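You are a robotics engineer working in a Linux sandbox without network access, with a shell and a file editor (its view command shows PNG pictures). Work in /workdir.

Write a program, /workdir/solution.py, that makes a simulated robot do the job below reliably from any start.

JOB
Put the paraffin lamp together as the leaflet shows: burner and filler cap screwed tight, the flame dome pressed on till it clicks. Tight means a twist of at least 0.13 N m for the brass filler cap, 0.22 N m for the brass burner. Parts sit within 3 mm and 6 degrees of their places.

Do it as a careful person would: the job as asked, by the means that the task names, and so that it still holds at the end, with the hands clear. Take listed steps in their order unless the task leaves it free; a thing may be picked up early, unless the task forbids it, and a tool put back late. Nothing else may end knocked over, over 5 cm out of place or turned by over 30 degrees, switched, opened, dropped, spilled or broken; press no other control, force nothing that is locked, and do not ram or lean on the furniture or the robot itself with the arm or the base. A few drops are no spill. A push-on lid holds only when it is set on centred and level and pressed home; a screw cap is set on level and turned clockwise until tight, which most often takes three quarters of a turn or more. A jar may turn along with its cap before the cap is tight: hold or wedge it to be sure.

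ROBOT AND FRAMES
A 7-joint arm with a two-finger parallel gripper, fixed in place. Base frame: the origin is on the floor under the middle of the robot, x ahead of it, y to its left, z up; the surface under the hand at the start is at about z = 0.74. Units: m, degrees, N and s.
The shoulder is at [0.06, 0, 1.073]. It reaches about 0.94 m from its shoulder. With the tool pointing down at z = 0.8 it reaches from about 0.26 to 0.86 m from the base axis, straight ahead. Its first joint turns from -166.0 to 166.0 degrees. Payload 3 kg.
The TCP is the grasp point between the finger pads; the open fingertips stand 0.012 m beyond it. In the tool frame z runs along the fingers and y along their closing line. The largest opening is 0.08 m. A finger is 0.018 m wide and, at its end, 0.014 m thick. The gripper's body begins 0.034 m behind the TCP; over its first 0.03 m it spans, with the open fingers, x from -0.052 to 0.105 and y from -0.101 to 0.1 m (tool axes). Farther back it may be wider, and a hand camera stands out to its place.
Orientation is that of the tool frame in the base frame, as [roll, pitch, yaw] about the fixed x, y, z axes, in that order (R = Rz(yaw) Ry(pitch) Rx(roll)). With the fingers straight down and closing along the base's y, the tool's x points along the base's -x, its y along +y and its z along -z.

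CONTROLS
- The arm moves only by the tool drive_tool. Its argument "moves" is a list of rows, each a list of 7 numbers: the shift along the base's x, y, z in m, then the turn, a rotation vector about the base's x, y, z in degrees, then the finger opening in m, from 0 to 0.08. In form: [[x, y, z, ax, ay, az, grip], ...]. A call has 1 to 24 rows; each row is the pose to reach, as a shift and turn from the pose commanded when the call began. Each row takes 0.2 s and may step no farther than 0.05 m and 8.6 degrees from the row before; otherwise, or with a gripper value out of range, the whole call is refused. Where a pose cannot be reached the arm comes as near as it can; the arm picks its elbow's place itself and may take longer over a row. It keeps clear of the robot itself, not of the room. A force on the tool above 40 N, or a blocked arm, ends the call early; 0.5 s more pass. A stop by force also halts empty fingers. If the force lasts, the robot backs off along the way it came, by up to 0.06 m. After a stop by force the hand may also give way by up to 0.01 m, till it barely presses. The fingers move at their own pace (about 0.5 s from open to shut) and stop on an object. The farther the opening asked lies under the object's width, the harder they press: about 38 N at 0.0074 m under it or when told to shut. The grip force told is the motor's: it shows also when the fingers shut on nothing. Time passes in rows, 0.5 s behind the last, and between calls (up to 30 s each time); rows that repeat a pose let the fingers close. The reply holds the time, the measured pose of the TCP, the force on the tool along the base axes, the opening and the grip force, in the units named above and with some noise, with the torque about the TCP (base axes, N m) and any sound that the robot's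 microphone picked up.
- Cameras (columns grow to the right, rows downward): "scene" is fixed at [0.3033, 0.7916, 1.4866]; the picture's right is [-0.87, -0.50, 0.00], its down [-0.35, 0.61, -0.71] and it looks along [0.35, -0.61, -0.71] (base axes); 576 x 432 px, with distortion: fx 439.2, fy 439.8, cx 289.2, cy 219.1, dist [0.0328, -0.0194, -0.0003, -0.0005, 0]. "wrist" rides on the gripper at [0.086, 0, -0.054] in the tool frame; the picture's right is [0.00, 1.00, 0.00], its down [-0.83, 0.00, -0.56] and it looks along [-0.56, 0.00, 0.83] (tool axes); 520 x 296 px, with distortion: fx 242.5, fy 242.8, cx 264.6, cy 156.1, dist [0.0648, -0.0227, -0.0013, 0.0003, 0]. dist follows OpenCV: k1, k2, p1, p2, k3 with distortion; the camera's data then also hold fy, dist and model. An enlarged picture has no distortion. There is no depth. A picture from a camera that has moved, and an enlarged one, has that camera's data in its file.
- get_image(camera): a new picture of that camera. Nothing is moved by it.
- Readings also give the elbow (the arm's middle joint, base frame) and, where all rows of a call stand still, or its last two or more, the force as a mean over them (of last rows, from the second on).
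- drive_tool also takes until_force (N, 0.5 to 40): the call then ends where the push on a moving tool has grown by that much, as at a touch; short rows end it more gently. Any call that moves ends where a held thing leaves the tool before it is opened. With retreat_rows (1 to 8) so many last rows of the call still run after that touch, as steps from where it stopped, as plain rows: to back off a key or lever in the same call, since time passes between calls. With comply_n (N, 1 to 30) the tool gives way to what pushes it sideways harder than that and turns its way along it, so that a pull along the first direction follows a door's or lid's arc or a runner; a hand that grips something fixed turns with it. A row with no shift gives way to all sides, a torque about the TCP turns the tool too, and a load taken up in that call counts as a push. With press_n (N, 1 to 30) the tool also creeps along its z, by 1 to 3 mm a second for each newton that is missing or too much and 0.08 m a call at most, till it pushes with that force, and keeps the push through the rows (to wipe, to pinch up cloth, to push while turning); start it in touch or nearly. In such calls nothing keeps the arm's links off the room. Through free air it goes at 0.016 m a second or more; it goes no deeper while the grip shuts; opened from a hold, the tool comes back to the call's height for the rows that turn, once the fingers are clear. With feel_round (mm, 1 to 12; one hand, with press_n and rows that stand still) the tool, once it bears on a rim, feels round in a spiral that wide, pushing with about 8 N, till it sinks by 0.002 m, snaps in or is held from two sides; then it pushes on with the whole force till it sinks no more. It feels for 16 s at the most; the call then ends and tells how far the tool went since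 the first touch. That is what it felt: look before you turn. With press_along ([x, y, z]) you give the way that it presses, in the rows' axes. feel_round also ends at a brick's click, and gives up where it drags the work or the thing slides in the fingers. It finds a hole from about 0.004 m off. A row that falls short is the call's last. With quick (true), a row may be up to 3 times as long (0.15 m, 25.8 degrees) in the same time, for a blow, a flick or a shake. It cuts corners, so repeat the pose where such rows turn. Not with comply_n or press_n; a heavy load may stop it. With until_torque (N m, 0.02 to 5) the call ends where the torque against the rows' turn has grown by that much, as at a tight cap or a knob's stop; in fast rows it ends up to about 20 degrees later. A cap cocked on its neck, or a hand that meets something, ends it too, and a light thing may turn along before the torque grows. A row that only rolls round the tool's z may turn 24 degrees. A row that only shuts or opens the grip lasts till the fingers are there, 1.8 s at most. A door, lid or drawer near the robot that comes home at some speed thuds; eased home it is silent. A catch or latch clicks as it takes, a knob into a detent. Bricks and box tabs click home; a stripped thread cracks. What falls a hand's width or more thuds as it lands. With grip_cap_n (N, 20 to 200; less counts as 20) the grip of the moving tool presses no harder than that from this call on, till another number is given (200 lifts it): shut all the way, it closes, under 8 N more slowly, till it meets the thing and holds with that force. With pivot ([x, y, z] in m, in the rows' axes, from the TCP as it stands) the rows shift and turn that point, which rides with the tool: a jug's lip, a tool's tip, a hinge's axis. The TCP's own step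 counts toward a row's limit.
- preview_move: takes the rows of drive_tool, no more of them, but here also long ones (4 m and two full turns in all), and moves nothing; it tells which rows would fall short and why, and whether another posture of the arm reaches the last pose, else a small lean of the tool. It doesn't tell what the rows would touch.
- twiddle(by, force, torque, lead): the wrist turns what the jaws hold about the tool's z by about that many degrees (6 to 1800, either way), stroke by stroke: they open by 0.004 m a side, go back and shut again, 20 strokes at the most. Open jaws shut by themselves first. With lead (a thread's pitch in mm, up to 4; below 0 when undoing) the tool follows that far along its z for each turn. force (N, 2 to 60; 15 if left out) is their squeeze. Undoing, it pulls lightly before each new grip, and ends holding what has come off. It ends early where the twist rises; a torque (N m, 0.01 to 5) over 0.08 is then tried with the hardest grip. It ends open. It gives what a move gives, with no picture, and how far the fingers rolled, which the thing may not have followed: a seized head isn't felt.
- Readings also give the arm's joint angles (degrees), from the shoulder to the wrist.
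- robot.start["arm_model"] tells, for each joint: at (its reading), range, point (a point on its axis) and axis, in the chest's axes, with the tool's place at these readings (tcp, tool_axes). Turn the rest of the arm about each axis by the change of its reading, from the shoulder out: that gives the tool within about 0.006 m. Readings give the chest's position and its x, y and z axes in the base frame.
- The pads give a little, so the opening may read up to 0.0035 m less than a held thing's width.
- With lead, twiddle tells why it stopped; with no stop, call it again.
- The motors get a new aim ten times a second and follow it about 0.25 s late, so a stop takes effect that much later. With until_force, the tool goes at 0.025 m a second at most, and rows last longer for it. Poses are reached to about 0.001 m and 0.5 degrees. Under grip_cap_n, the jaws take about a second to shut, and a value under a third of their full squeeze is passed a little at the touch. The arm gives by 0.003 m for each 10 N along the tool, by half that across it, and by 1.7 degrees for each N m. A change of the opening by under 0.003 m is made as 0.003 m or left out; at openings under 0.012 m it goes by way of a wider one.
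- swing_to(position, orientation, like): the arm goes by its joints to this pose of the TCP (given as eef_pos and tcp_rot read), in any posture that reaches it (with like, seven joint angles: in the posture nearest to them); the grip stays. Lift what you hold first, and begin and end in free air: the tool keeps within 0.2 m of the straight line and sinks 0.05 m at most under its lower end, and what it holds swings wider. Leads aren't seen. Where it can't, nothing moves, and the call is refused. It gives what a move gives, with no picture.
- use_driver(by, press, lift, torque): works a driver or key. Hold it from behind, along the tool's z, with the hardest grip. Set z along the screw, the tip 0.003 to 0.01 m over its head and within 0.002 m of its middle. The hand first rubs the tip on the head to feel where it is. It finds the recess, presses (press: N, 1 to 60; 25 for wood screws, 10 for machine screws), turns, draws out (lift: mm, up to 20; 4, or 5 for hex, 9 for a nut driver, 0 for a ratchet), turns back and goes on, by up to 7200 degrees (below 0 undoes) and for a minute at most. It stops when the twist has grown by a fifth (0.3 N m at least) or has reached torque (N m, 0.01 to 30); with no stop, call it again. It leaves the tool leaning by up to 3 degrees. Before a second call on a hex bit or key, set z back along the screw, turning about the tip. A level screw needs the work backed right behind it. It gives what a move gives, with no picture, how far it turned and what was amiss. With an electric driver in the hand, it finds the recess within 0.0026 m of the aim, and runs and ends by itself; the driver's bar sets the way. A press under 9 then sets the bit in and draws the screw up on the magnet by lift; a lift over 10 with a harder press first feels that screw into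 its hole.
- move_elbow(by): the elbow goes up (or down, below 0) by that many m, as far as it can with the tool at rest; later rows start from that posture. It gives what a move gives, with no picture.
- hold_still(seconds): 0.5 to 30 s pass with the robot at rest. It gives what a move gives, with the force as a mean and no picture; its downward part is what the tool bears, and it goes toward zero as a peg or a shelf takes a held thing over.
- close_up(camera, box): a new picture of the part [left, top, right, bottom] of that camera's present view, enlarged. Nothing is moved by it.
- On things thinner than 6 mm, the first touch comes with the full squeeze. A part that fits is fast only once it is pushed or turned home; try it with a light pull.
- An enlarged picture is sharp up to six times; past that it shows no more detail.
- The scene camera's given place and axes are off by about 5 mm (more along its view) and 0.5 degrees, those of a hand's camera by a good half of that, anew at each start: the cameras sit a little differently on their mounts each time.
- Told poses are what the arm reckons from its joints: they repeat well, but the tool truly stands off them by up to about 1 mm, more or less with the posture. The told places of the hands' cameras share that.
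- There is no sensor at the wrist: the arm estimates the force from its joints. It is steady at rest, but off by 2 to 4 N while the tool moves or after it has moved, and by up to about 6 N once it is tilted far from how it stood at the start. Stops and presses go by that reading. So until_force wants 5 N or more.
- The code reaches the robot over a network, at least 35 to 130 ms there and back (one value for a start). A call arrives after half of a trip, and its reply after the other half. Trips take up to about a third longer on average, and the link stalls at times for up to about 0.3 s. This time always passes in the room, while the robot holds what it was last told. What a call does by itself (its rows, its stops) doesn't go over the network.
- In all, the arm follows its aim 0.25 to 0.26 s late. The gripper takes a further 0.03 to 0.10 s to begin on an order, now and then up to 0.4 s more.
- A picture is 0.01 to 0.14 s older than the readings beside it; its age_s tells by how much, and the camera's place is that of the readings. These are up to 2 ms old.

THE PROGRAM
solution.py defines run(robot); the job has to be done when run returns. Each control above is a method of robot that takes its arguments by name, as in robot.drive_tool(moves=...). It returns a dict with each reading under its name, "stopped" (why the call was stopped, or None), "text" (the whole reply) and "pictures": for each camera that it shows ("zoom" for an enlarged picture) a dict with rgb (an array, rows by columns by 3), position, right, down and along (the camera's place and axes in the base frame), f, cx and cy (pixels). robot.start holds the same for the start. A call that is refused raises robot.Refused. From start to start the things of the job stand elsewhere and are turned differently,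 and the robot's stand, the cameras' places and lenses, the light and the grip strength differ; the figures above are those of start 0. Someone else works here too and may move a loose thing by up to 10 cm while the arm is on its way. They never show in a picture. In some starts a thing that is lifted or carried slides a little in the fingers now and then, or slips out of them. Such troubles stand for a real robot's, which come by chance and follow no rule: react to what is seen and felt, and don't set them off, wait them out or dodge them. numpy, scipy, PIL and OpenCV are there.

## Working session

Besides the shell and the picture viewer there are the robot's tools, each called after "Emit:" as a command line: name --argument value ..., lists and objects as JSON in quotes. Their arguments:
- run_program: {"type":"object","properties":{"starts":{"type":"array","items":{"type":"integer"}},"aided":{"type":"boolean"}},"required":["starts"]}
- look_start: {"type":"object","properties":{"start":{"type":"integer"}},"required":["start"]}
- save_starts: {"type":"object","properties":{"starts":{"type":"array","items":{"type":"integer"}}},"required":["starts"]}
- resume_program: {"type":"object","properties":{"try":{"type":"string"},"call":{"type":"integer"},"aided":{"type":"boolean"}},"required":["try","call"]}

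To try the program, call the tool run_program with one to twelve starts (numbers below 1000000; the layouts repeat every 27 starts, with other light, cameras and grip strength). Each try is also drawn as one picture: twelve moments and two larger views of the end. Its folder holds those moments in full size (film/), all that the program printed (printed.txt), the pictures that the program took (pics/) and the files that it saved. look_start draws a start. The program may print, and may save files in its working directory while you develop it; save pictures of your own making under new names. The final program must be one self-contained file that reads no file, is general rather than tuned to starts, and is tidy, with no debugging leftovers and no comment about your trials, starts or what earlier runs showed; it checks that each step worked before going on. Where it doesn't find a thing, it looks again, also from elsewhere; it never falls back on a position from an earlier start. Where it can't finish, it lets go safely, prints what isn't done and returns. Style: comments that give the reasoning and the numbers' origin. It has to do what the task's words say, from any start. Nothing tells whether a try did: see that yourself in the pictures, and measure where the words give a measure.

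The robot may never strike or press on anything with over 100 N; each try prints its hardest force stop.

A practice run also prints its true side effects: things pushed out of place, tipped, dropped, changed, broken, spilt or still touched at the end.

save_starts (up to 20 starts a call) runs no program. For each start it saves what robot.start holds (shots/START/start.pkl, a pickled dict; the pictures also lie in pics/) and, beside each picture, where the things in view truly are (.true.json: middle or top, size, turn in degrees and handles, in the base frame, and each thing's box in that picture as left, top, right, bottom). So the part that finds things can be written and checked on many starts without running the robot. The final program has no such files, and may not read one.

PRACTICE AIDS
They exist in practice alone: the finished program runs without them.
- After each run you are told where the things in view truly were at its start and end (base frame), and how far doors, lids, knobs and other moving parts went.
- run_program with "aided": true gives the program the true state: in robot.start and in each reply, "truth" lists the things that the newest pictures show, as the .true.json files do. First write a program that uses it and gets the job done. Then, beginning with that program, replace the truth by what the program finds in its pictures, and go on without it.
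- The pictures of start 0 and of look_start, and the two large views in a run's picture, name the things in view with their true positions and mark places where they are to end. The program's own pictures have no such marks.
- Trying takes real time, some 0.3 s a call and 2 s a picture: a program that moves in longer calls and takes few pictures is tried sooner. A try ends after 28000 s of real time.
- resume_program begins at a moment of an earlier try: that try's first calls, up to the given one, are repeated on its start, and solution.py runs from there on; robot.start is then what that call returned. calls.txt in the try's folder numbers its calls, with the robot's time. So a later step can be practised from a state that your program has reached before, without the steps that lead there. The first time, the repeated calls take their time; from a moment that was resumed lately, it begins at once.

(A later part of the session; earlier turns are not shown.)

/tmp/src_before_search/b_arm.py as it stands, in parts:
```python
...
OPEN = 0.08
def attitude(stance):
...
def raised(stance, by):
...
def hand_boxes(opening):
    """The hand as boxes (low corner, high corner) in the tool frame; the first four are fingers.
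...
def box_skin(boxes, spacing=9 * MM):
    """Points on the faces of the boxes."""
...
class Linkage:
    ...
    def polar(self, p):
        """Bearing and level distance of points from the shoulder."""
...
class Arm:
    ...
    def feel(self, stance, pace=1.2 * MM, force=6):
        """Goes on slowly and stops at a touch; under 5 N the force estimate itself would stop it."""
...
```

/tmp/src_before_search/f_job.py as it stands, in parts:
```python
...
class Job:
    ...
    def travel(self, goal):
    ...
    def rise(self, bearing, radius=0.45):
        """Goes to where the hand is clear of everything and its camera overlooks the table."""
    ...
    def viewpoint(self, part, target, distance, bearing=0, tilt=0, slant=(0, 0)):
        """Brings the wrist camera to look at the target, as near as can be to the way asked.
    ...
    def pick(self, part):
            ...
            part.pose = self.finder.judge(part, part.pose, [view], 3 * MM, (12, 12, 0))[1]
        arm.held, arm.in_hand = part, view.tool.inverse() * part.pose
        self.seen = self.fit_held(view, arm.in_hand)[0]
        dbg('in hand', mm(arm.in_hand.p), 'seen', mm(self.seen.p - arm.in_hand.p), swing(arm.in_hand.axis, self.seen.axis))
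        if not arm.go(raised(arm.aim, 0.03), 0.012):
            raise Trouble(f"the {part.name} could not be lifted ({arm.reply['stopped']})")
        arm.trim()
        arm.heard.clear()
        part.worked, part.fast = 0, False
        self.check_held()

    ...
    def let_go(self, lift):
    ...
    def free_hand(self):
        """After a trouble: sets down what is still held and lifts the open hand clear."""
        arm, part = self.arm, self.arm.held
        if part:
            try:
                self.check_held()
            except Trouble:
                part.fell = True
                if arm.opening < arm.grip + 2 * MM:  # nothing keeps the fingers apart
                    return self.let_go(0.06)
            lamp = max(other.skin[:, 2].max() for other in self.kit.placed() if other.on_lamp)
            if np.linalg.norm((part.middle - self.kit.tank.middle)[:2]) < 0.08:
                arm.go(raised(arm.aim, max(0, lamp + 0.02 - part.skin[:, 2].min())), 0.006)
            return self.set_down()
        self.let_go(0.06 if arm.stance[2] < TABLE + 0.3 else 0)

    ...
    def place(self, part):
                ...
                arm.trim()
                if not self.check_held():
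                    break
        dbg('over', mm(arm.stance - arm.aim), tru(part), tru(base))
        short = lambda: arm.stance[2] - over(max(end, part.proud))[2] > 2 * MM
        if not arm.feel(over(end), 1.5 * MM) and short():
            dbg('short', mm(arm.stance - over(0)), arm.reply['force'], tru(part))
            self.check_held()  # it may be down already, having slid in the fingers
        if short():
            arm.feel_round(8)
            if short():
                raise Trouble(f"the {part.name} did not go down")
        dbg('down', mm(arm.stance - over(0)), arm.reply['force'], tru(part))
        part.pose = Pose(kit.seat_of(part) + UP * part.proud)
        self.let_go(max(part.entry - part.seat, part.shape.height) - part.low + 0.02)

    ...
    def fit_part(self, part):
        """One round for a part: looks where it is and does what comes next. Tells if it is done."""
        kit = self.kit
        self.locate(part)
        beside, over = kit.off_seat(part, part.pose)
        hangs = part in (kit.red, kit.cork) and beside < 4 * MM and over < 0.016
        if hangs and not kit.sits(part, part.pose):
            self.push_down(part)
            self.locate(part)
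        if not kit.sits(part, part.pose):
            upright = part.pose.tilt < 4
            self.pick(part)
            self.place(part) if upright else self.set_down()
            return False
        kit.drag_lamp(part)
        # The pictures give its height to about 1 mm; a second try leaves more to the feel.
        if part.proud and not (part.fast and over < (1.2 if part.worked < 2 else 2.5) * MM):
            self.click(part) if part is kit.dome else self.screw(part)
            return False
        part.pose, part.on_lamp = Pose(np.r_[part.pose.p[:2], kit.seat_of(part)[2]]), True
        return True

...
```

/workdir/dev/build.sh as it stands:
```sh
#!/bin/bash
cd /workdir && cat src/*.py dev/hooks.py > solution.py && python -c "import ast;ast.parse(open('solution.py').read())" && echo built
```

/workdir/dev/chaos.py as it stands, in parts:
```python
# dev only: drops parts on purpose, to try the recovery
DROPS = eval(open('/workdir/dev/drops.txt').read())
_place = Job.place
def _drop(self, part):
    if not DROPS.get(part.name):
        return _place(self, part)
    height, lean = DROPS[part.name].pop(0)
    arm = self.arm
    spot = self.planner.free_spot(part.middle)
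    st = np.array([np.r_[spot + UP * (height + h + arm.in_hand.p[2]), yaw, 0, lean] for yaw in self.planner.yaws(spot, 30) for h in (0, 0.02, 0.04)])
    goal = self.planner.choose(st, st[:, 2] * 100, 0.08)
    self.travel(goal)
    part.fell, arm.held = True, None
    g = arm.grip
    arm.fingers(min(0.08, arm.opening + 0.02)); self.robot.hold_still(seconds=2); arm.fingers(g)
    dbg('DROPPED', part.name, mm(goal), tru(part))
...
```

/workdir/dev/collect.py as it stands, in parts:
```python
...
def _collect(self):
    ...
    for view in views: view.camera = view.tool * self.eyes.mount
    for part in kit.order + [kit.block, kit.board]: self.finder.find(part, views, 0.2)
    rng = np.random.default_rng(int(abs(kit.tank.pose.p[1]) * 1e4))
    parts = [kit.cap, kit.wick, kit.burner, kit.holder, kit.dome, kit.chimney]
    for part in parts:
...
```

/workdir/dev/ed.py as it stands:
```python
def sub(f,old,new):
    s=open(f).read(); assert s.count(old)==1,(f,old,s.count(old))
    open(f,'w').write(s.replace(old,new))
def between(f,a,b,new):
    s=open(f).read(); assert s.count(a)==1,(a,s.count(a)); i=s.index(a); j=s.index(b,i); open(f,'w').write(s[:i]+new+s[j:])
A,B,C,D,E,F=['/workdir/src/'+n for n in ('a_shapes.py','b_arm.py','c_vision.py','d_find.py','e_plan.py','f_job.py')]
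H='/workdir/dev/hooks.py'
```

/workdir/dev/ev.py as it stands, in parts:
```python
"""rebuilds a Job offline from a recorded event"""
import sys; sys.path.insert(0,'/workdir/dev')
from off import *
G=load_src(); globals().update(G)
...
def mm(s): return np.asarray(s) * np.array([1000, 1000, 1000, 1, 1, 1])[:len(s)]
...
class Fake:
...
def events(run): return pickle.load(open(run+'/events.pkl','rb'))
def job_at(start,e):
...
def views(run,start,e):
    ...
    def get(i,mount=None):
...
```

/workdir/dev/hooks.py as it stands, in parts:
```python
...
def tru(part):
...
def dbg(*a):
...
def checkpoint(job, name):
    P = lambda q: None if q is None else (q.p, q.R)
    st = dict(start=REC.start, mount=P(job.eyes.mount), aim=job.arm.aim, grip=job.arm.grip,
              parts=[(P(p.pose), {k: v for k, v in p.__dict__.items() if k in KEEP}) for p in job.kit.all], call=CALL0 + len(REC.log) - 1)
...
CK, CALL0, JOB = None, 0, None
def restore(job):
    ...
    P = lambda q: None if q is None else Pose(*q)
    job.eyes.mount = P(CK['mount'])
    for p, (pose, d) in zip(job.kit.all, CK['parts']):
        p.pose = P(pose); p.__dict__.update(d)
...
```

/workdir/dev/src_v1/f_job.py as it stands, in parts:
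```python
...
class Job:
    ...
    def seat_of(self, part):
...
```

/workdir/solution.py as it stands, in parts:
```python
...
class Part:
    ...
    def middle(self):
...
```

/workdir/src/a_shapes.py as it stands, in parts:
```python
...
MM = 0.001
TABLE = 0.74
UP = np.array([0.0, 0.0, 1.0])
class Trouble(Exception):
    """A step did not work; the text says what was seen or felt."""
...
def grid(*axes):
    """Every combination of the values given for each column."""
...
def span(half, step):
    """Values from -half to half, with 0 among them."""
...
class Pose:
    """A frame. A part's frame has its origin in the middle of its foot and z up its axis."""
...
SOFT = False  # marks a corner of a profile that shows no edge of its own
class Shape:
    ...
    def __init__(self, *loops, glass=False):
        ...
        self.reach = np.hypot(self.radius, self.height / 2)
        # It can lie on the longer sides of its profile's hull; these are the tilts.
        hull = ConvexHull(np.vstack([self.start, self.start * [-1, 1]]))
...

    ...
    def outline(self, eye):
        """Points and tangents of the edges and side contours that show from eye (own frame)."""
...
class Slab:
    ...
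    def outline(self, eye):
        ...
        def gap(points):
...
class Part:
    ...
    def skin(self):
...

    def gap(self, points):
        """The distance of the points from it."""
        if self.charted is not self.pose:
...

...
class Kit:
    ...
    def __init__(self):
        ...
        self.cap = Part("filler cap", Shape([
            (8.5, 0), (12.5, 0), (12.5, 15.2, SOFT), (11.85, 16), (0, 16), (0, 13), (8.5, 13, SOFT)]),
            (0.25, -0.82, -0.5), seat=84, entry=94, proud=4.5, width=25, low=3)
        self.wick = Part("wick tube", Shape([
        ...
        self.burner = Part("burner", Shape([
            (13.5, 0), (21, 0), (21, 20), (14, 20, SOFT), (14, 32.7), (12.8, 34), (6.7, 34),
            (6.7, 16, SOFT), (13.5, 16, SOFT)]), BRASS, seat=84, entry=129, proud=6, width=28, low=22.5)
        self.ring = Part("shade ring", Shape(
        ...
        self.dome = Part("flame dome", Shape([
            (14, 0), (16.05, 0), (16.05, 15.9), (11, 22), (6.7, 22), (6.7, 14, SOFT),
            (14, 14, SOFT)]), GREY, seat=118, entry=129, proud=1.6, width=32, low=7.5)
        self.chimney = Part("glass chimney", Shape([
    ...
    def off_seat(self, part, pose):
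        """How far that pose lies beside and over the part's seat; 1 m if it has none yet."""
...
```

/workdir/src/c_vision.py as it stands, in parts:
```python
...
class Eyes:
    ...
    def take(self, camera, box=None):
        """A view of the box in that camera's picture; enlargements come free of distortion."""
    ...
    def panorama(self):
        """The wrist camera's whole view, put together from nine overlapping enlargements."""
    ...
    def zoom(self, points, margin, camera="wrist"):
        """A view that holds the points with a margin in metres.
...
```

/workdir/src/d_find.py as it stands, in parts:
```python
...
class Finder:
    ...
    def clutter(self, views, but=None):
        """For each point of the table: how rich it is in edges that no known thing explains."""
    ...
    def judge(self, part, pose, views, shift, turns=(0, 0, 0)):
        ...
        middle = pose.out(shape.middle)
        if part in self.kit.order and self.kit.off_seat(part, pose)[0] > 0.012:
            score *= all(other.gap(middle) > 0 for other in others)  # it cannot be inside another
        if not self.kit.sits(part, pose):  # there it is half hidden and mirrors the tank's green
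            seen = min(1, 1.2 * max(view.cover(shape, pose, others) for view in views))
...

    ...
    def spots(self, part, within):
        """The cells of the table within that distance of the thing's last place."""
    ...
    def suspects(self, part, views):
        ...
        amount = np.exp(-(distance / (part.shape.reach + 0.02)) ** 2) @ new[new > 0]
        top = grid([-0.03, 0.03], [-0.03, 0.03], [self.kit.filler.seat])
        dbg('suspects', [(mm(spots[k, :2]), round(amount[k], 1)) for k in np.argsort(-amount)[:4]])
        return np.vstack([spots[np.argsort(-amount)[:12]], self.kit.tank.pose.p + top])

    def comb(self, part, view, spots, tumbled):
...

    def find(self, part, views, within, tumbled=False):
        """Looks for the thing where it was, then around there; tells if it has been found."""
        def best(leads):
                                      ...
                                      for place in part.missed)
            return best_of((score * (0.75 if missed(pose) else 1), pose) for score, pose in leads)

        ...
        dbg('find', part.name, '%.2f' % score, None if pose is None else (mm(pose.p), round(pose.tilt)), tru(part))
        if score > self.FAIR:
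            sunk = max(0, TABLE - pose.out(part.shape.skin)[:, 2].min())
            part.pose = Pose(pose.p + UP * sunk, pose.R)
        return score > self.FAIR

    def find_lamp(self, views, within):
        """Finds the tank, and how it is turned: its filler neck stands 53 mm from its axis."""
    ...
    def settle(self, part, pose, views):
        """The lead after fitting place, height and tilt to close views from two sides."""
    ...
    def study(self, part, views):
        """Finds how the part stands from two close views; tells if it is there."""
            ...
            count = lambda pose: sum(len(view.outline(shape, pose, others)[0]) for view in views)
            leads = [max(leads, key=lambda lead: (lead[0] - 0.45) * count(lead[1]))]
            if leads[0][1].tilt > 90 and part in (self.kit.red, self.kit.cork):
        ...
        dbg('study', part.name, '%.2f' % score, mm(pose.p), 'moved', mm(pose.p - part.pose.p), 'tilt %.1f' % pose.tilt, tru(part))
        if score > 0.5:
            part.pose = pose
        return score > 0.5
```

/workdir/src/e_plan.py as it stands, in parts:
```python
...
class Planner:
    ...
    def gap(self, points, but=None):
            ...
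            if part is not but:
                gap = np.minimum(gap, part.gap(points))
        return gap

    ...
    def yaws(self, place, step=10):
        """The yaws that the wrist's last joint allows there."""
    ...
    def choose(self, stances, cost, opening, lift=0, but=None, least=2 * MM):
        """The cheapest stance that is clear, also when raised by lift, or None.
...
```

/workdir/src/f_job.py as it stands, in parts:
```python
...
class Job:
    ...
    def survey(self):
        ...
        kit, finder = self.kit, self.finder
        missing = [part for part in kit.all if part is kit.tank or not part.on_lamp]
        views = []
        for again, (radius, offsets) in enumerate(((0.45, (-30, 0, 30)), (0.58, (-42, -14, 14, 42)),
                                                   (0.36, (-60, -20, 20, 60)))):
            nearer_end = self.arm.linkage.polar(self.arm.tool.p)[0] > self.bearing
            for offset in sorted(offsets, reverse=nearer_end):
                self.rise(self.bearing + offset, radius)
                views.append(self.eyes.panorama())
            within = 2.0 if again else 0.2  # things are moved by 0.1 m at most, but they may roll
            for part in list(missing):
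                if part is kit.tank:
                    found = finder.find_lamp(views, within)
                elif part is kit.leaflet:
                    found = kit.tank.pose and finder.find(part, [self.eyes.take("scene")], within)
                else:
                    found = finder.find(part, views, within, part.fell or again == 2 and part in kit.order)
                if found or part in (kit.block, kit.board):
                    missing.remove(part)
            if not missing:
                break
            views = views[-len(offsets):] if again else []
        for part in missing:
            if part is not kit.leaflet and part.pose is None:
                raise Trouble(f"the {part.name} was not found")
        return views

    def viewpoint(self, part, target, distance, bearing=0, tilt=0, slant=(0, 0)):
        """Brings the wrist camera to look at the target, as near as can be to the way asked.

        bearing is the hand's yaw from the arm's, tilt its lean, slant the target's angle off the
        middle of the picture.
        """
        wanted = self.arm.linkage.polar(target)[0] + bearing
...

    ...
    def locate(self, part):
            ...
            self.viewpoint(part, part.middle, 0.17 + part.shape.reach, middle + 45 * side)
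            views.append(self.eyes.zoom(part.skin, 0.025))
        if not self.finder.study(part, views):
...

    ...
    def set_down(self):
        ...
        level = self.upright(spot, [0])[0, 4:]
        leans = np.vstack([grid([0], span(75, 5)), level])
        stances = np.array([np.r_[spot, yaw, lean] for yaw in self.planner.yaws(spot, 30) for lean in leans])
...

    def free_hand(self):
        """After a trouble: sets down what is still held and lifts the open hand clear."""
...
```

View /tmp/m.png

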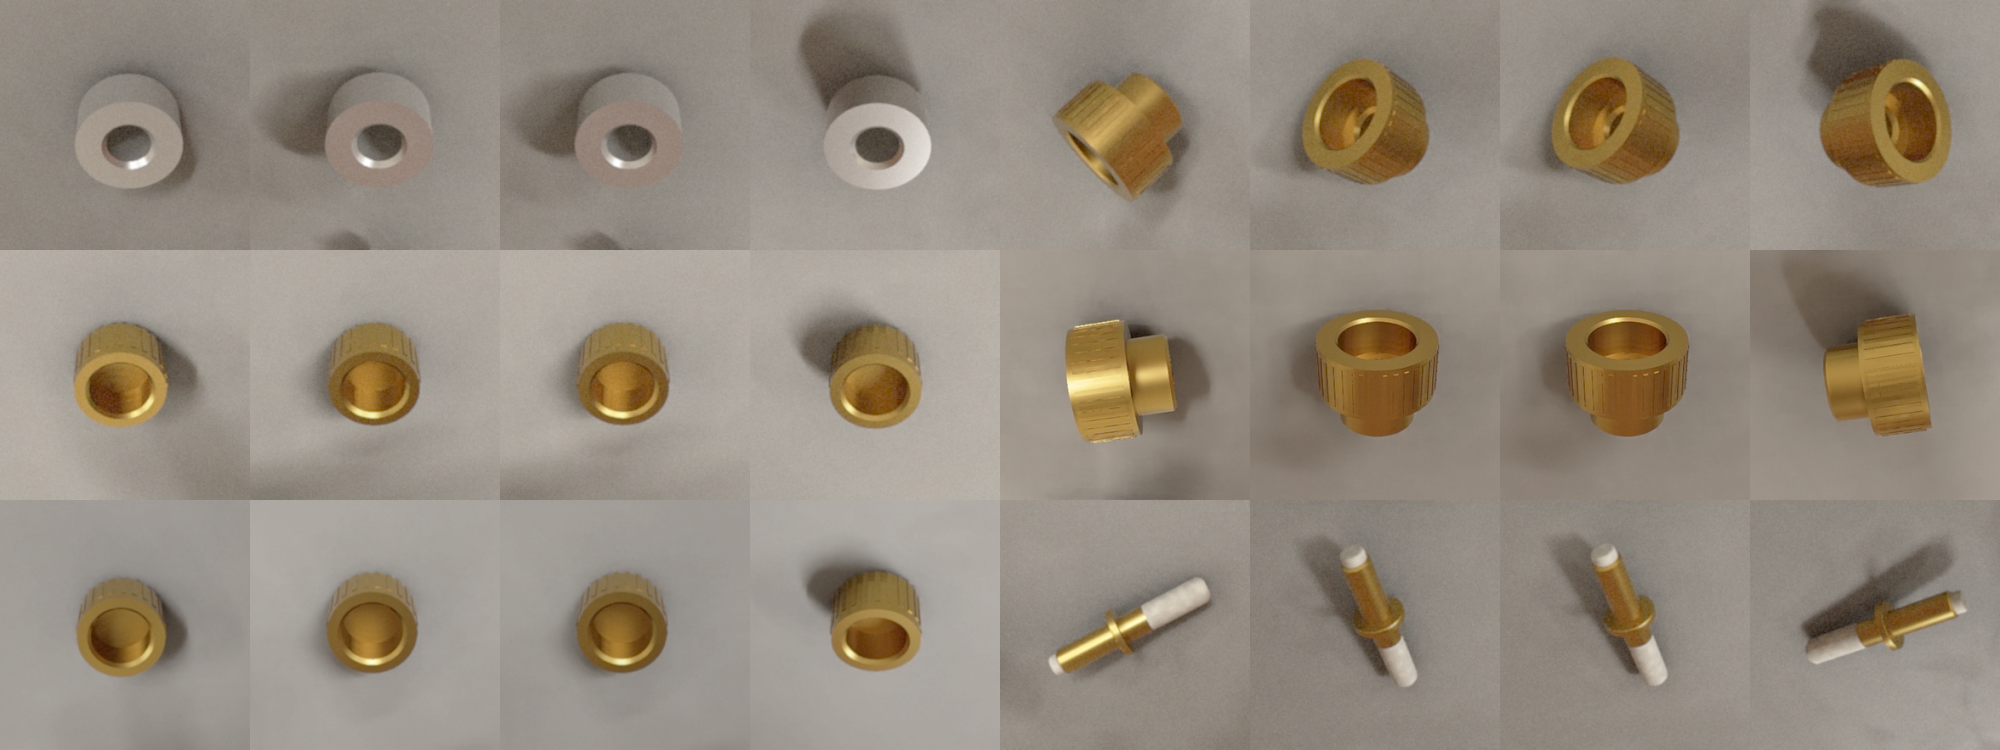

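```bash
cd /workdir; cat > /tmp/p.py <<'EOF'
import sys; sys.path.insert(0,'/workdir/dev')
from ed import *
sub(A,'''            (8.5, 0), (12.5, 0), (12.5, 15.2, SOFT), (11.85, 16), (0, 16), (0, 13), (8.5, 13, SOFT)]),
            (0.25, -0.82, -0.5), seat=84, entry=94, proud=4.5, width=25, low=3)''','''            (9.6, 0), (12.5, 0), (12.5, 15.2, SOFT), (11.85, 16), (0, 16), (0, 13), (8.4, 13, SOFT),
            (8.4, 1.2)]), (0.25, -0.82, -0.5), seat=84, entry=94, proud=4.5, width=25, low=3)''')
sub(A,'''            (13.5, 0), (21, 0), (21, 20), (14, 20, SOFT), (14, 32.7), (12.8, 34), (6.7, 34),
            (6.7, 16, SOFT), (13.5, 16, SOFT)]), BRASS, seat=84, entry=129, proud=6, width=28, low=22.5)''','''            (14.6, 0), (21, 0), (21, 20), (14, 20, SOFT), (14, 32.7), (12.8, 34), (6.7, 34),
            (6.7, 16, SOFT), (13.4, 16, SOFT), (13.4, 1.2)]),
            BRASS, seat=84, entry=129, proud=6, width=28, low=22.5)''')
sub(A,'''            (14, 0), (16.05, 0), (16.05, 15.9), (11, 22), (6.7, 22), (6.7, 14, SOFT),
            (14, 14, SOFT)]), GREY, seat=118''','''            (7.7, 0), (16.05, 0), (16.05, 15.9), (11, 22), (6.7, 22), (6.5, 1.2)]),
            GREY, seat=118''')
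sub(D,'''        top = grid([-0.03, 0.03], [-0.03, 0.03], [self.kit.filler.seat])
''','''        top = grid([-0.03, 0.03], [-0.03, 0.03], sorted({self.kit.filler.seat, part.seat})[-2:])
''')
sub(D,'''        if part in self.kit.order and self.kit.off_seat(part, pose)[0] > 0.012:
            score *= all(other.gap(middle) > 0 for other in others)  # it cannot be inside another
''','''        if part in self.kit.order and self.kit.off_seat(part, pose)[0] > 0.012:
            score *= all(other.gap(middle) > 0 for other in others)  # it cannot be inside another
''')
sub(D,'''                for score, pose in leads)''' if 0 else '''        top = grid([-0.03, 0.03], [-0.03, 0.03], sorted({self.kit.filler.seat, part.seat})[-2:])
''','''        top = grid([-0.03, 0.03], [-0.03, 0.03], [max(self.kit.filler.seat, self.kit.base[part].seat)])
''')
sub(E,"part.gap(points))","part.gap(points))")
EOF
python /tmp/p.py
cat > dev/t_study.py <<'EOF'
"""close study of the toppled parts of the collecting runs"""
import sys,time; sys.path.insert(0,'/workdir/dev')
from ev import *
G['dbg']=lambda *a:None
TN={'filler cap':'brass filler cap','burner':'brass burner','flame dome':'steel flame dome'}
OK={'15':['filler cap','wick tube','burner','chimney holder','flame dome','glass chimney'],'17':['filler cap','wick tube','burner'],'19':['filler cap','wick tube']}
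for n,names in OK.items():
    run='runs/032_start'+n; start,E=events(run); e=[x for x in E if x['kind']=='data'][0]; get=views(run,start,e)
    for name in names:
        if sys.argv[1:] and not any(a in name for a in sys.argv[1:]): continue
        for pair in e['data']['close'][name]:
            j=job_at(start,e); p=j.by[name]; T=e['truth'][TN.get(name,name)]
            for q in j.kit.all:
                if q.fell and q is not p: q.pose=None
            p.pose=Pose(np.r_[np.array(T['centre'][:2])+[.004,-.003],TABLE])
            out=[]; settle=j.finder.settle
            def s2(part,pose,V):
                r=settle(part,pose,V); out.append('%.2f/%d/%d'%(r[0],r[1].tilt,sum(len(v.outline(part.shape,r[1])[0]) for v in V))); return r
            j.finder.settle=s2
            t=time.time(); ok=j.finder.study(p,[get(k) for k in pair])
            print(n,name,ok,mm(p.middle-T['centre']),'tilt %.0f true %d'%(p.pose.tilt,T['tilt']),' '.join(out),'%.0fs'%(time.time()-t),flush=True)
EOF
python dev/t_study.py
```

```text
15 filler cap True [-1.1 -0.8 -1. ] tilt 179 true 180 0.55/5/169 0.41/31/164 0.57/7/169 0.42/35/163 0.43/34/127 0.60/179/290 3s
15 filler cap True [-1.  -0.7 -1.2] tilt 179 true 180 0.61/3/168 0.47/24/166 0.49/28/157 0.44/33/127 0.44/27/162 0.65/179/290 3s
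15 wick tube True [-0.1 -0.7 -1.6] tilt 82 true 82 0.19/9/500 0.65/81/506 0.64/81/505 0.62/81/505 0.23/68/506 0.42/98/472 5s
15 wick tube True [-0.  -0.7 -1.2] tilt 82 true 82 0.17/13/472 0.61/82/544 0.39/78/471 0.36/92/549 0.28/110/428 0.47/95/446 5s
15 burner True [-0.1 -0.5 -1.4] tilt 119 true 119 0.40/0/491 0.74/118/426 0.41/96/444 0.73/118/425 0.73/118/426 0.35/72/372 5s
15 burner True [-0.1 -0.4 -1.3] tilt 119 true 119 0.36/0/481 0.79/118/406 0.78/118/407 0.79/118/406 0.78/118/407 0.29/58/452 5s
15 chimney holder True [-0.9 -0.  -1. ] tilt 1 true 0 0.74/0/570 0.74/0/570 0.76/0/570 0.73/0/570 0.67/3/568 0.59/173/343 4s
15 chimney holder True [-0.9  0.3 -1.4] tilt 0 true 0 0.84/0/573 0.83/0/572 0.83/0/573 0.83/0/573 0.66/1/573 0.55/179/348 4s
15 flame dome True [-0.4 -0.1 -1.5] tilt 180 true 180 0.61/0/335 0.72/179/334 0.61/0/336 0.72/179/334 0.61/0/335 0.60/0/335 5s
15 flame dome True [-0.4 -0.3 -1. ] tilt 180 true 180 0.55/0/337 0.68/179/334 0.44/3/347 0.68/179/334 0.34/39/315 0.44/3/347 4s
15 glass chimney True [-0.2 -0.5 -0.9] tilt 95 true 95 0.16/1/253 0.62/95/476 0.29/91/476 0.62/95/476 0.24/79/476 0.34/82/476 3s
15 glass chimney True [-0.3 -0.6 -1.3] tilt 95 true 95 0.15/16/231 0.56/94/476 0.29/84/476 0.56/94/476 0.29/80/468 0.28/83/476 4s
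17 filler cap True [-0.7 -0.1 -0.3] tilt 0 true 0 0.63/0/167 0.68/0/167 0.41/18/162 0.31/34/131 0.24/64/169 0.23/169/290 3s
17 filler cap True [-0.8  0.  -0.6] tilt 2 true 0 0.84/0/168 0.63/9/168 0.21/116/290 0.84/0/168 0.84/1/168 0.41/168/290 3s
17 wick tube True [-1.3  0.3 -1.6] tilt 82 true 82 0.18/1/520 0.82/82/500 0.82/82/502 0.82/82/502 0.34/172/350 0.43/98/506 5s
17 wick tube True [-1.3  0.3 -1.5] tilt 82 true 82 0.26/3/500 0.81/82/465 0.35/173/382 0.81/82/466 0.28/34/446 0.44/98/510 5s
17 burner True [-0.6  0.  -1.2] tilt 90 true 90 0.39/8/478 0.47/127/426 0.42/115/438 0.86/90/431 0.86/90/431 0.46/89/445 5s
17 burner True [-0.6  0.1 -1.2] tilt 90 true 90 0.40/8/480 0.84/89/425 0.85/89/425 0.26/90/354 0.17/121/361 0.44/90/375 5s
19 filler cap True [-0.8 -0.9  0.7] tilt 2 true 180 0.64/2/167 0.38/29/162 0.56/7/166 0.44/20/161 0.36/57/170 0.50/178/290 3s
19 filler cap True [-0.4 -0.9 -0.6] tilt 179 true 180 0.35/2/168 0.37/4/168 0.33/73/170 0.35/37/164 0.68/178/291 0.35/2/168 3s
19 wick tube True [ 0.4 -0.7 -1.2] tilt 82 true 82 0.21/24/473 0.71/81/507 0.37/84/504 0.18/34/468 0.27/30/410 0.47/97/490 5s
19 wick tube True [ 0.5 -1.  -1.3] tilt 82 true 82 0.15/16/482 0.31/33/467 0.33/34/470 0.26/101/438 0.61/82/465 0.39/98/536 5s
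```

```bash
cd /workdir; cat > /tmp/p.py <<'EOF'
import sys; sys.path.insert(0,'/workdir/dev')
from ed import *
sub(D,"(lead[0] - 0.45) * count(lead[1])","(lead[0] - 0.25) * count(lead[1])")
sub(D,'''        if score > 0.5:
            part.pose = pose
        return score > 0.5''','''        there = score > (0.42 if shape.glass else 0.5)  # glass shows only faint edges
        if there:
            part.pose = pose
        return there''')
sub(D,'''        return np.vstack([spots[np.argsort(-amount)[:12]], self.kit.tank.pose.p + top])
''','''        best = np.argsort(-amount)[:12]
        return np.vstack([spots[best[amount[best] > amount.max() / 4]], self.kit.tank.pose.p + top])
''')
sub(D,'''    def find(self, part, views, within, tumbled=False):
        """Looks for the thing where it was, then around there; tells if it has been found."""''','''    def find(self, part, views, within, tumbled=False, enough=FAIR):
        """Looks for the thing where it was, then elsewhere; tells if it has been found."""''')
sub(D,'''        if score > self.FAIR:
            sunk =''','''        if score > enough:
            sunk =''')
sub(D,"        return score > self.FAIR\n","        return score > enough\n")
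between(F,'''        missing = [part for part in kit.all if part is kit.tank''','''    def viewpoint(''','''        missing = [part for part in kit.all if part is kit.tank or not part.on_lamp]
        views = []
        for again, (radius, offsets) in enumerate(((0.45, (-30, 0, 30)), (0.58, (-42, -14, 14, 42)),
                                                   (0.36, (-60, -20, 20, 60)))):
            nearer_end = self.arm.linkage.polar(self.arm.tool.p)[0] > self.bearing
            for offset in sorted(offsets, reverse=nearer_end):
                self.rise(self.bearing + offset, radius)
                views.append(self.eyes.panorama())
            latest = views[-len(offsets):]
            within = 2.0 if again else 0.2  # things are moved by 0.1 m at most, but they may roll
            # A fallen part comes last: it is told by the edges that nothing else explains.
            for part in sorted(missing, key=lambda part: part.fell):
                if part is kit.tank:
                    found = finder.find_lamp(latest, within)
                elif part is kit.leaflet:
                    found = kit.tank.pose and finder.find(part, [self.eyes.take("scene")], within)
                elif part.fell:  # in the end even a faint lead is worth a close look
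                    found = finder.find(part, latest, within, True, 0.3 if again else finder.FAIR)
                else:
                    found = finder.find(part, latest, within)
                    if not found and again == 2 and kit.tank.pose and part in kit.order:
                        found = part.fell = finder.find(part, latest, within, True)
                if found or part in (kit.block, kit.board) or part is kit.leaflet and part.pose:
                    missing.remove(part)
            if not missing:
                break
        for part in missing:
            if part is not kit.leaflet and part.pose is None:
                raise Trouble(f"the {part.name} was not found")
        return views

''')
sub(F,'''                self.finder.find(part, views, 0.2)
''','''                self.finder.find(part, views, 0.2)
            self.finder.usual = self.finder.clutter(views[:3])
''')
sub(F,"views.append(self.eyes.zoom(part.skin, 0.025))","views.append(self.eyes.zoom(part.skin, 0.025 + 0.4 * part.shape.reach * part.fell))")
between(F,'''        leans = np.vstack([grid([0], span(75, 5)), level])''','''    def free_hand(''','''        leans = np.vstack([grid([0], span(85, 5)), level])
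        stances = np.array([np.r_[spot, yaw, lean]
                            for yaw in self.planner.yaws(spot, 30) for lean in leans])
        R = attitude(stances)
        stances[:, :2] -= (R @ arm.in_hand.out(part.shape.middle))[:, :2]
        depth = -(R[:, 2] @ arm.in_hand.out(part.shape.skin).T).min(1)
        body = -(R[:, 2] @ box_skin(hand_boxes(OPEN)[4:]).T).min(1)
        fall = np.maximum(0, body + 3 * MM - depth)  # a hand that leans far meets the table first
        stances[:, 2] += depth + fall
        # It tips onto its foot if its middle is well over it. If it was upside down, it can only
        # be laid on its side this time.
        tilt = np.degrees(np.arccos(np.clip(R[:, 2] @ arm.in_hand.axis, -1, 1)))
        cost = fall / 0.008 + tilt / 20 + 6 * (tilt > 0.6 * part.shape.tipping) + 12 * (tilt > 92)
        stance = self.planner.choose(stances, cost, arm.opening + 7 * MM, 0.04)
        if stance is None:
            raise Trouble(f"there is no room to set the {part.name} down")
        dbg('set down', part.name, mm(stance))
        self.travel(raised(stance, 0.04))
        if arm.feel(raised(stance, 6 * MM), 4 * MM, 8):
            arm.feel(raised(stance, -2 * MM))
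        part.fell = part.fell or part.pose.tilt > 4
        dbg('released', 'tilt %.1f' % part.pose.tilt, 'over %.1f' % ((part.skin[:, 2].min() - TABLE) * 1000), tru(part))
        part.pose = Pose(part.pose.p - UP * (part.skin[:, 2].min() - TABLE), part.pose.R)
        self.let_go(0.06)

''')
sub(A,'''        # It can lie on the longer''','''        foot = self.start[self.start[:, 1] == 0, 0].max()
        self.tipping = np.degrees(np.arctan2(foot, self.height / 2))  # the tilt at which it topples
        # It can lie on the longer''')
sub(H,"st = dict(start=REC.start,","st = dict(start=REC.start, usual=job.finder.usual,")
sub(H,"    job.eyes.mount = P(CK['mount'])\n","    job.eyes.mount = P(CK['mount']); job.finder.usual = CK.get('usual', 0)\n")
EOF
python /tmp/p.py; python dev/t_study.py cap | cut -c1-100; sed -n '/def find(/,/def find_lamp/p' src/d_find.py
```

```text
15 filler cap True [-1.1 -0.8 -1. ] tilt 179 true 180 0.55/5/169 0.41/31/164 0.57/7/169 0.42/35/163 
15 filler cap True [-1.  -0.7 -1.2] tilt 179 true 180 0.61/3/168 0.47/24/166 0.49/28/157 0.44/33/127
17 filler cap True [-0.7 -0.1 -0.3] tilt 0 true 0 0.63/0/167 0.68/0/167 0.41/18/162 0.31/34/131 0.24
17 filler cap True [-0.8  0.  -0.6] tilt 2 true 0 0.84/0/168 0.63/9/168 0.21/116/290 0.84/0/168 0.84
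19 filler cap True [-0.6 -0.8 -0.6] tilt 179 true 180 0.64/2/167 0.38/29/162 0.56/7/166 0.44/20/161 
19 filler cap True [-0.4 -0.9 -0.6] tilt 179 true 180 0.35/2/168 0.37/4/168 0.33/73/170 0.35/37/164 
    def find(self, part, views, within, tumbled=False, enough=FAIR):
        """Looks for the thing where it was, then elsewhere; tells if it has been found."""
        def best(leads):
            missed = lambda pose: sum(np.linalg.norm(pose.out(part.shape.middle) - place) < 0.02
                                      for place in part.missed)
            return best_of((score * (0.75 if missed(pose) else 1), pose) for score, pose in leads)

        places = [part.pose] if part.pose else []
        if part.fell and self.kit.base[part].on_lamp:  # it may have fallen onto its seat
            places.append(Pose(self.kit.seat_of(part) + UP * part.proud))
        leads = [self.judge(part, pose, [view], 12 * MM) for pose in places for view in views]
        if best(leads)[0] < self.SURE and not tumbled:
            spots = self.spots(part, within)
            leads += [lead for view in views for lead in self.comb(part, view, spots, False)]
        elif best(leads)[0] < self.SURE:
            # Among so many poses, a lead only counts if the other views bear it out.
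            spots = self.suspects(part, views)
            found = [lead for view in views for lead in self.comb(part, view, spots, True)]
            found.sort(key=lambda lead: -lead[0])
            leads += [self.judge(part, pose, views, 3 * MM, (8, 8, 0)) for _, pose in found[:6]]
        score, pose = best(leads)
        dbg('find', part.name, '%.2f' % score, None if pose is None else (mm(pose.p), round(pose.tilt)), tru(part))
        if score > enough:
            sunk = max(0, TABLE - pose.out(part.shape.skin)[:, 2].min())
            part.pose = Pose(pose.p + UP * sunk, pose.R)
        return score > enough

    def find_lamp(self, views, within):
```

```bash
cd /workdir; cat > /tmp/p.py <<'EOF'
import sys; sys.path.insert(0,'/workdir/dev')
from ed import *
sub(A,'''    def gap(self, points):
        """The distance of the points from it."""''','''    def drop(self):
        """Notes that it has fallen, presumably straight down."""
        self.fell, self.pose = True, Pose(np.r_[self.middle[:2], TABLE])

    def gap(self, points):
        """The distance of the points from it."""''')
sub(B,'''            part.fell = True
            raise''','''            part.drop()
            raise''')
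sub(F,'''                if arm.opening < arm.grip + 2 * MM:  # nothing keeps the fingers apart
                    return self.let_go(0.06)''','''                if arm.opening < arm.grip + 2 * MM:  # nothing keeps the fingers apart
                    self.let_go(0.06)
                    return part.drop()''')
sub(F,"        part.worked, part.fast = 0, False\n","        part.worked, part.fast, part.fell = 0, False, not upright\n")
sub(F,'''            if short():
                raise Trouble(f"the {part.name} did not go down")''','''            if short():
                part.fell = True  # it may have been taken the wrong way up
                raise Trouble(f"the {part.name} did not go down")''')
sub(F,'''        part.pose, part.on_lamp = Pose(np.r_[part.pose.p[:2], kit.seat_of(part)[2]]), True
''','''        part.pose = Pose(np.r_[part.pose.p[:2], kit.seat_of(part)[2]])
        part.on_lamp, part.fell = True, False
''')
sub(D,"score *= all(other.gap(middle) > 0 for other in others)  # it cannot be inside another","score *= all(other.fell or other.gap(middle) > 0 for other in others)  # not inside one")
sub('/workdir/dev/chaos.py',"    part.fell, arm.held = True, None\n","    arm.held = None; part.drop()\n")
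sub('/workdir/dev/chaos.py',"DROPS = eval(","BUDGET = 1500\nDROPS = eval(")
sub('/workdir/dev/chaos.py',"for h in (0, 0.02, 0.04)])","for h in (0, 0.02, 0.04, 0.06)])")
open('/workdir/dev/drops.txt','w').write("""{'filler cap': [(0.06, 70)], 'wick tube': [(0.04, 40)], 'burner': [(0.05, 65)],
 'shade ring': [(0.08, 0)], 'chimney holder': [(0.06, 85)], 'flame dome': [(0.04, 80)], 'glass chimney': [(0.0, 35)]}""")
EOF
python /tmp/p.py; grep -n "def free_hand" -A 18 src/f_job.py; python dev/dry.py 15 | cut -c1-300; dev/build.sh; cat dev/chaos.py >> solution.py
```

```text
291:    def free_hand(self):
292-        """After a trouble: sets down what is still held and lifts the open hand clear."""
293-        arm, part = self.arm, self.arm.held
294-        if part:
295-            try:
296-                self.check_held()
297-            except Trouble:
298-                part.fell = True
299-                if arm.opening < arm.grip + 2 * MM:  # nothing keeps the fingers apart
300-                    self.let_go(0.06)
301-                    return part.drop()
302-            lamp = max(other.skin[:, 2].max() for other in self.kit.placed() if other.on_lamp)
303-            if np.linalg.norm((part.middle - self.kit.tank.middle)[:2]) < 0.08:
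304-                arm.go(raised(arm.aim, max(0, lamp + 0.02 - part.skin[:, 2].min())), 0.006)
305-            return self.set_down()
306-        self.let_go(0.06 if arm.stance[2] < TABLE + 0.3 else 0)
307-
308-    # Fitting
309-
L15 rows 2016 cpu 23 j6 15 |  | red: hid 0 gap 35 yaw -30 lean 0 | cap: hid 0 gap 37 yaw 70 lean 0, sweep 310 | tube: hid 0 gap 21 yaw -30 lean 0 | cork: hid 0 gap 46 yaw 10 lean 8 | burner: hid 0 gap 22 yaw 0 lean 0, sweep 310, sweep 120 | ring: hid 0 gap 43 yaw 79 lean 0 | holder: hid 0 gap 23 yaw
built
```

Emit:
run_program --starts '[15,16,18]' --aided true

```text
start 15: the program ran to its end; ended at 698 s after 628 calls; force stops 0; side effects: pl burner is still touched; picture: runs/033_start15/film.png
truly, at the start (base frame, m): paraffin lamp tank middle [0.728, 0.184, 0.787], turned 131.0 degrees; small red washer middle [0.658, -0.077, 0.742], turned -68.0 degrees; wick tube middle [0.651, 0.492, 0.777], turned 109.0 degrees; cork washer middle [0.446, -0.066, 0.756], turned -90.0 degrees; shade ring middle [0.874, -0.244, 0.747], turned 51.0 degrees; chimney holder middle [0.477, 0.199, 0.748], turned -57.0 degrees; glass chimney middle [0.506, 0.312, 0.81], turned -109.0 degrees; lamp shade middle [0.401, -0.285, 0.789], turned -61.0 degrees; brass filler cap middle [0.742, -0.047, 0.748], turned 85.0 degrees; brass burner middle [0.417, 0.306, 0.757], turned 105.0 degrees; steel flame dome middle [0.713, 0.404, 0.751], turned -94.0 degrees; washer board middle [0.446, -0.091, 0.747], turned -90.0 degrees; wick block middle [0.58, 0.2, 0.763], turned -90.0 degrees
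truly, at the end (base frame, m): paraffin lamp tank middle [0.728, 0.184, 0.787], turned 131.0 degrees; wick tube middle [0.728, 0.185, 0.831], turned 113.0 degrees; cork washer middle [0.728, 0.184, 0.822], turned -84.0 degrees; shade ring middle [0.874, -0.244, 0.747], turned 51.0 degrees; chimney holder middle [0.477, 0.199, 0.748], turned -57.0 degrees; glass chimney middle [0.506, 0.312, 0.81], turned -109.0 degrees; lamp shade middle [0.401, -0.285, 0.789], turned -61.0 degrees; brass filler cap middle [0.693, 0.224, 0.832], turned -169.0 degrees; brass burner middle [0.356, 0.306, 0.789], turned -171.0 degrees; steel flame dome middle [0.713, 0.404, 0.751], turned -94.0 degrees; wick block middle [0.58, 0.2, 0.763], turned -90.0 degrees; washer board middle [0.446, -0.091, 0.747], turned -90.0 degrees

start 16: the program ran to its end; ended at 572 s after 493 calls; force stops 0; side effects: pl wick is still touched; picture: runs/033_start16/film.png
truly, at the start (base frame, m): paraffin lamp tank middle [0.744, 0.097, 0.787], turned 34.0 degrees; small red washer middle [0.57, -0.019, 0.742], turned -8.0 degrees; wick tube middle [0.462, 0.242, 0.777], turned 141.0 degrees; cork washer middle [0.618, -0.101, 0.756], turned -75.0 degrees; shade ring middle [0.788, -0.139, 0.747], turned -98.0 degrees; chimney holder middle [0.503, 0.081, 0.748], turned -29.0 degrees; glass chimney middle [0.843, 0.411, 0.81], turned 43.0 degrees; lamp shade middle [0.788, -0.324, 0.789], turned -133.0 degrees; brass filler cap middle [0.482, -0.102, 0.748], turned 18.0 degrees; brass burner middle [0.649, 0.404, 0.757], turned 0.0 degrees; steel flame dome middle [0.711, 0.236, 0.751], turned -119.0 degrees
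truly, at the end (base frame, m): paraffin lamp tank middle [0.744, 0.098, 0.787], turned 34.0 degrees; wick tube middle [0.567, 0.264, 0.78], turned -98.0 degrees; cork washer middle [0.618, -0.101, 0.756], turned -75.0 degrees; shade ring middle [0.788, -0.139, 0.747], turned -98.0 degrees; chimney holder middle [0.503, 0.081, 0.748], turned -29.0 degrees; glass chimney middle [0.843, 0.411, 0.81], turned 43.0 degrees; lamp shade middle [0.788, -0.324, 0.789], turned -133.0 degrees; brass filler cap middle [0.788, 0.127, 0.832], turned -80.0 degrees; brass burner middle [0.649, 0.404, 0.757], turned 0.0 degrees; steel flame dome middle [0.711, 0.236, 0.751], turned -119.0 degrees; wick block middle [0.63, 0.25, 0.763], turned -90.0 degrees; washer board middle [0.624, -0.125, 0.747], turned -75.0 degrees; paraffin lamp leaflet middle [1.018, 0.341, 0.873], turned -91.0 degrees

start 18: the program ran to its end; ended at 1440 s after 1316 calls; force stops 0; side effects: none; picture: runs/033_start18/film.png
truly, at the start (base frame, m): paraffin lamp tank middle [0.739, 0.192, 0.787], turned -171.0 degrees; small red washer middle [0.595, 0.118, 0.742], turned 165.0 degrees; wick tube middle [0.677, 0.372, 0.777], turned 164.0 degrees; cork washer middle [0.567, -0.084, 0.756], turned -89.0 degrees; shade ring middle [0.733, -0.071, 0.747], turned 34.0 degrees; chimney holder middle [0.454, 0.121, 0.748], turned -136.0 degrees; glass chimney middle [0.764, 0.327, 0.81], turned -30.0 degrees; lamp shade middle [0.615, -0.311, 0.789], turned -43.0 degrees; brass filler cap middle [0.5, -0.053, 0.748], turned -69.0 degrees; brass burner middle [0.494, 0.306, 0.757], turned -37.0 degrees; steel flame dome middle [0.782, 0.496, 0.751], turned 40.0 degrees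; wick block middle [0.58, 0.25, 0.763], turned -90.0 degrees; washer board middle [0.568, -0.109, 0.747], turned -89.0 degrees
truly, at the end (base frame, m): paraffin lamp tank middle [0.738, 0.192, 0.787], turned -172.0 degrees; small red washer middle [0.686, 0.185, 0.822], turned -177.0 degrees; shade ring middle [0.738, 0.192, 0.851], turned 168.0 degrees; chimney holder middle [0.739, 0.192, 0.856], turned -142.0 degrees; glass chimney middle [0.74, 0.192, 0.922], turned -4.0 degrees; lamp shade middle [0.739, 0.192, 0.897], turned 61.0 degrees; brass filler cap middle [0.686, 0.184, 0.832], turned -12.0 degrees; steel flame dome middle [0.738, 0.192, 0.869], turned -37.0 degrees; wick block middle [0.58, 0.25, 0.763], turned -90.0 degrees
```

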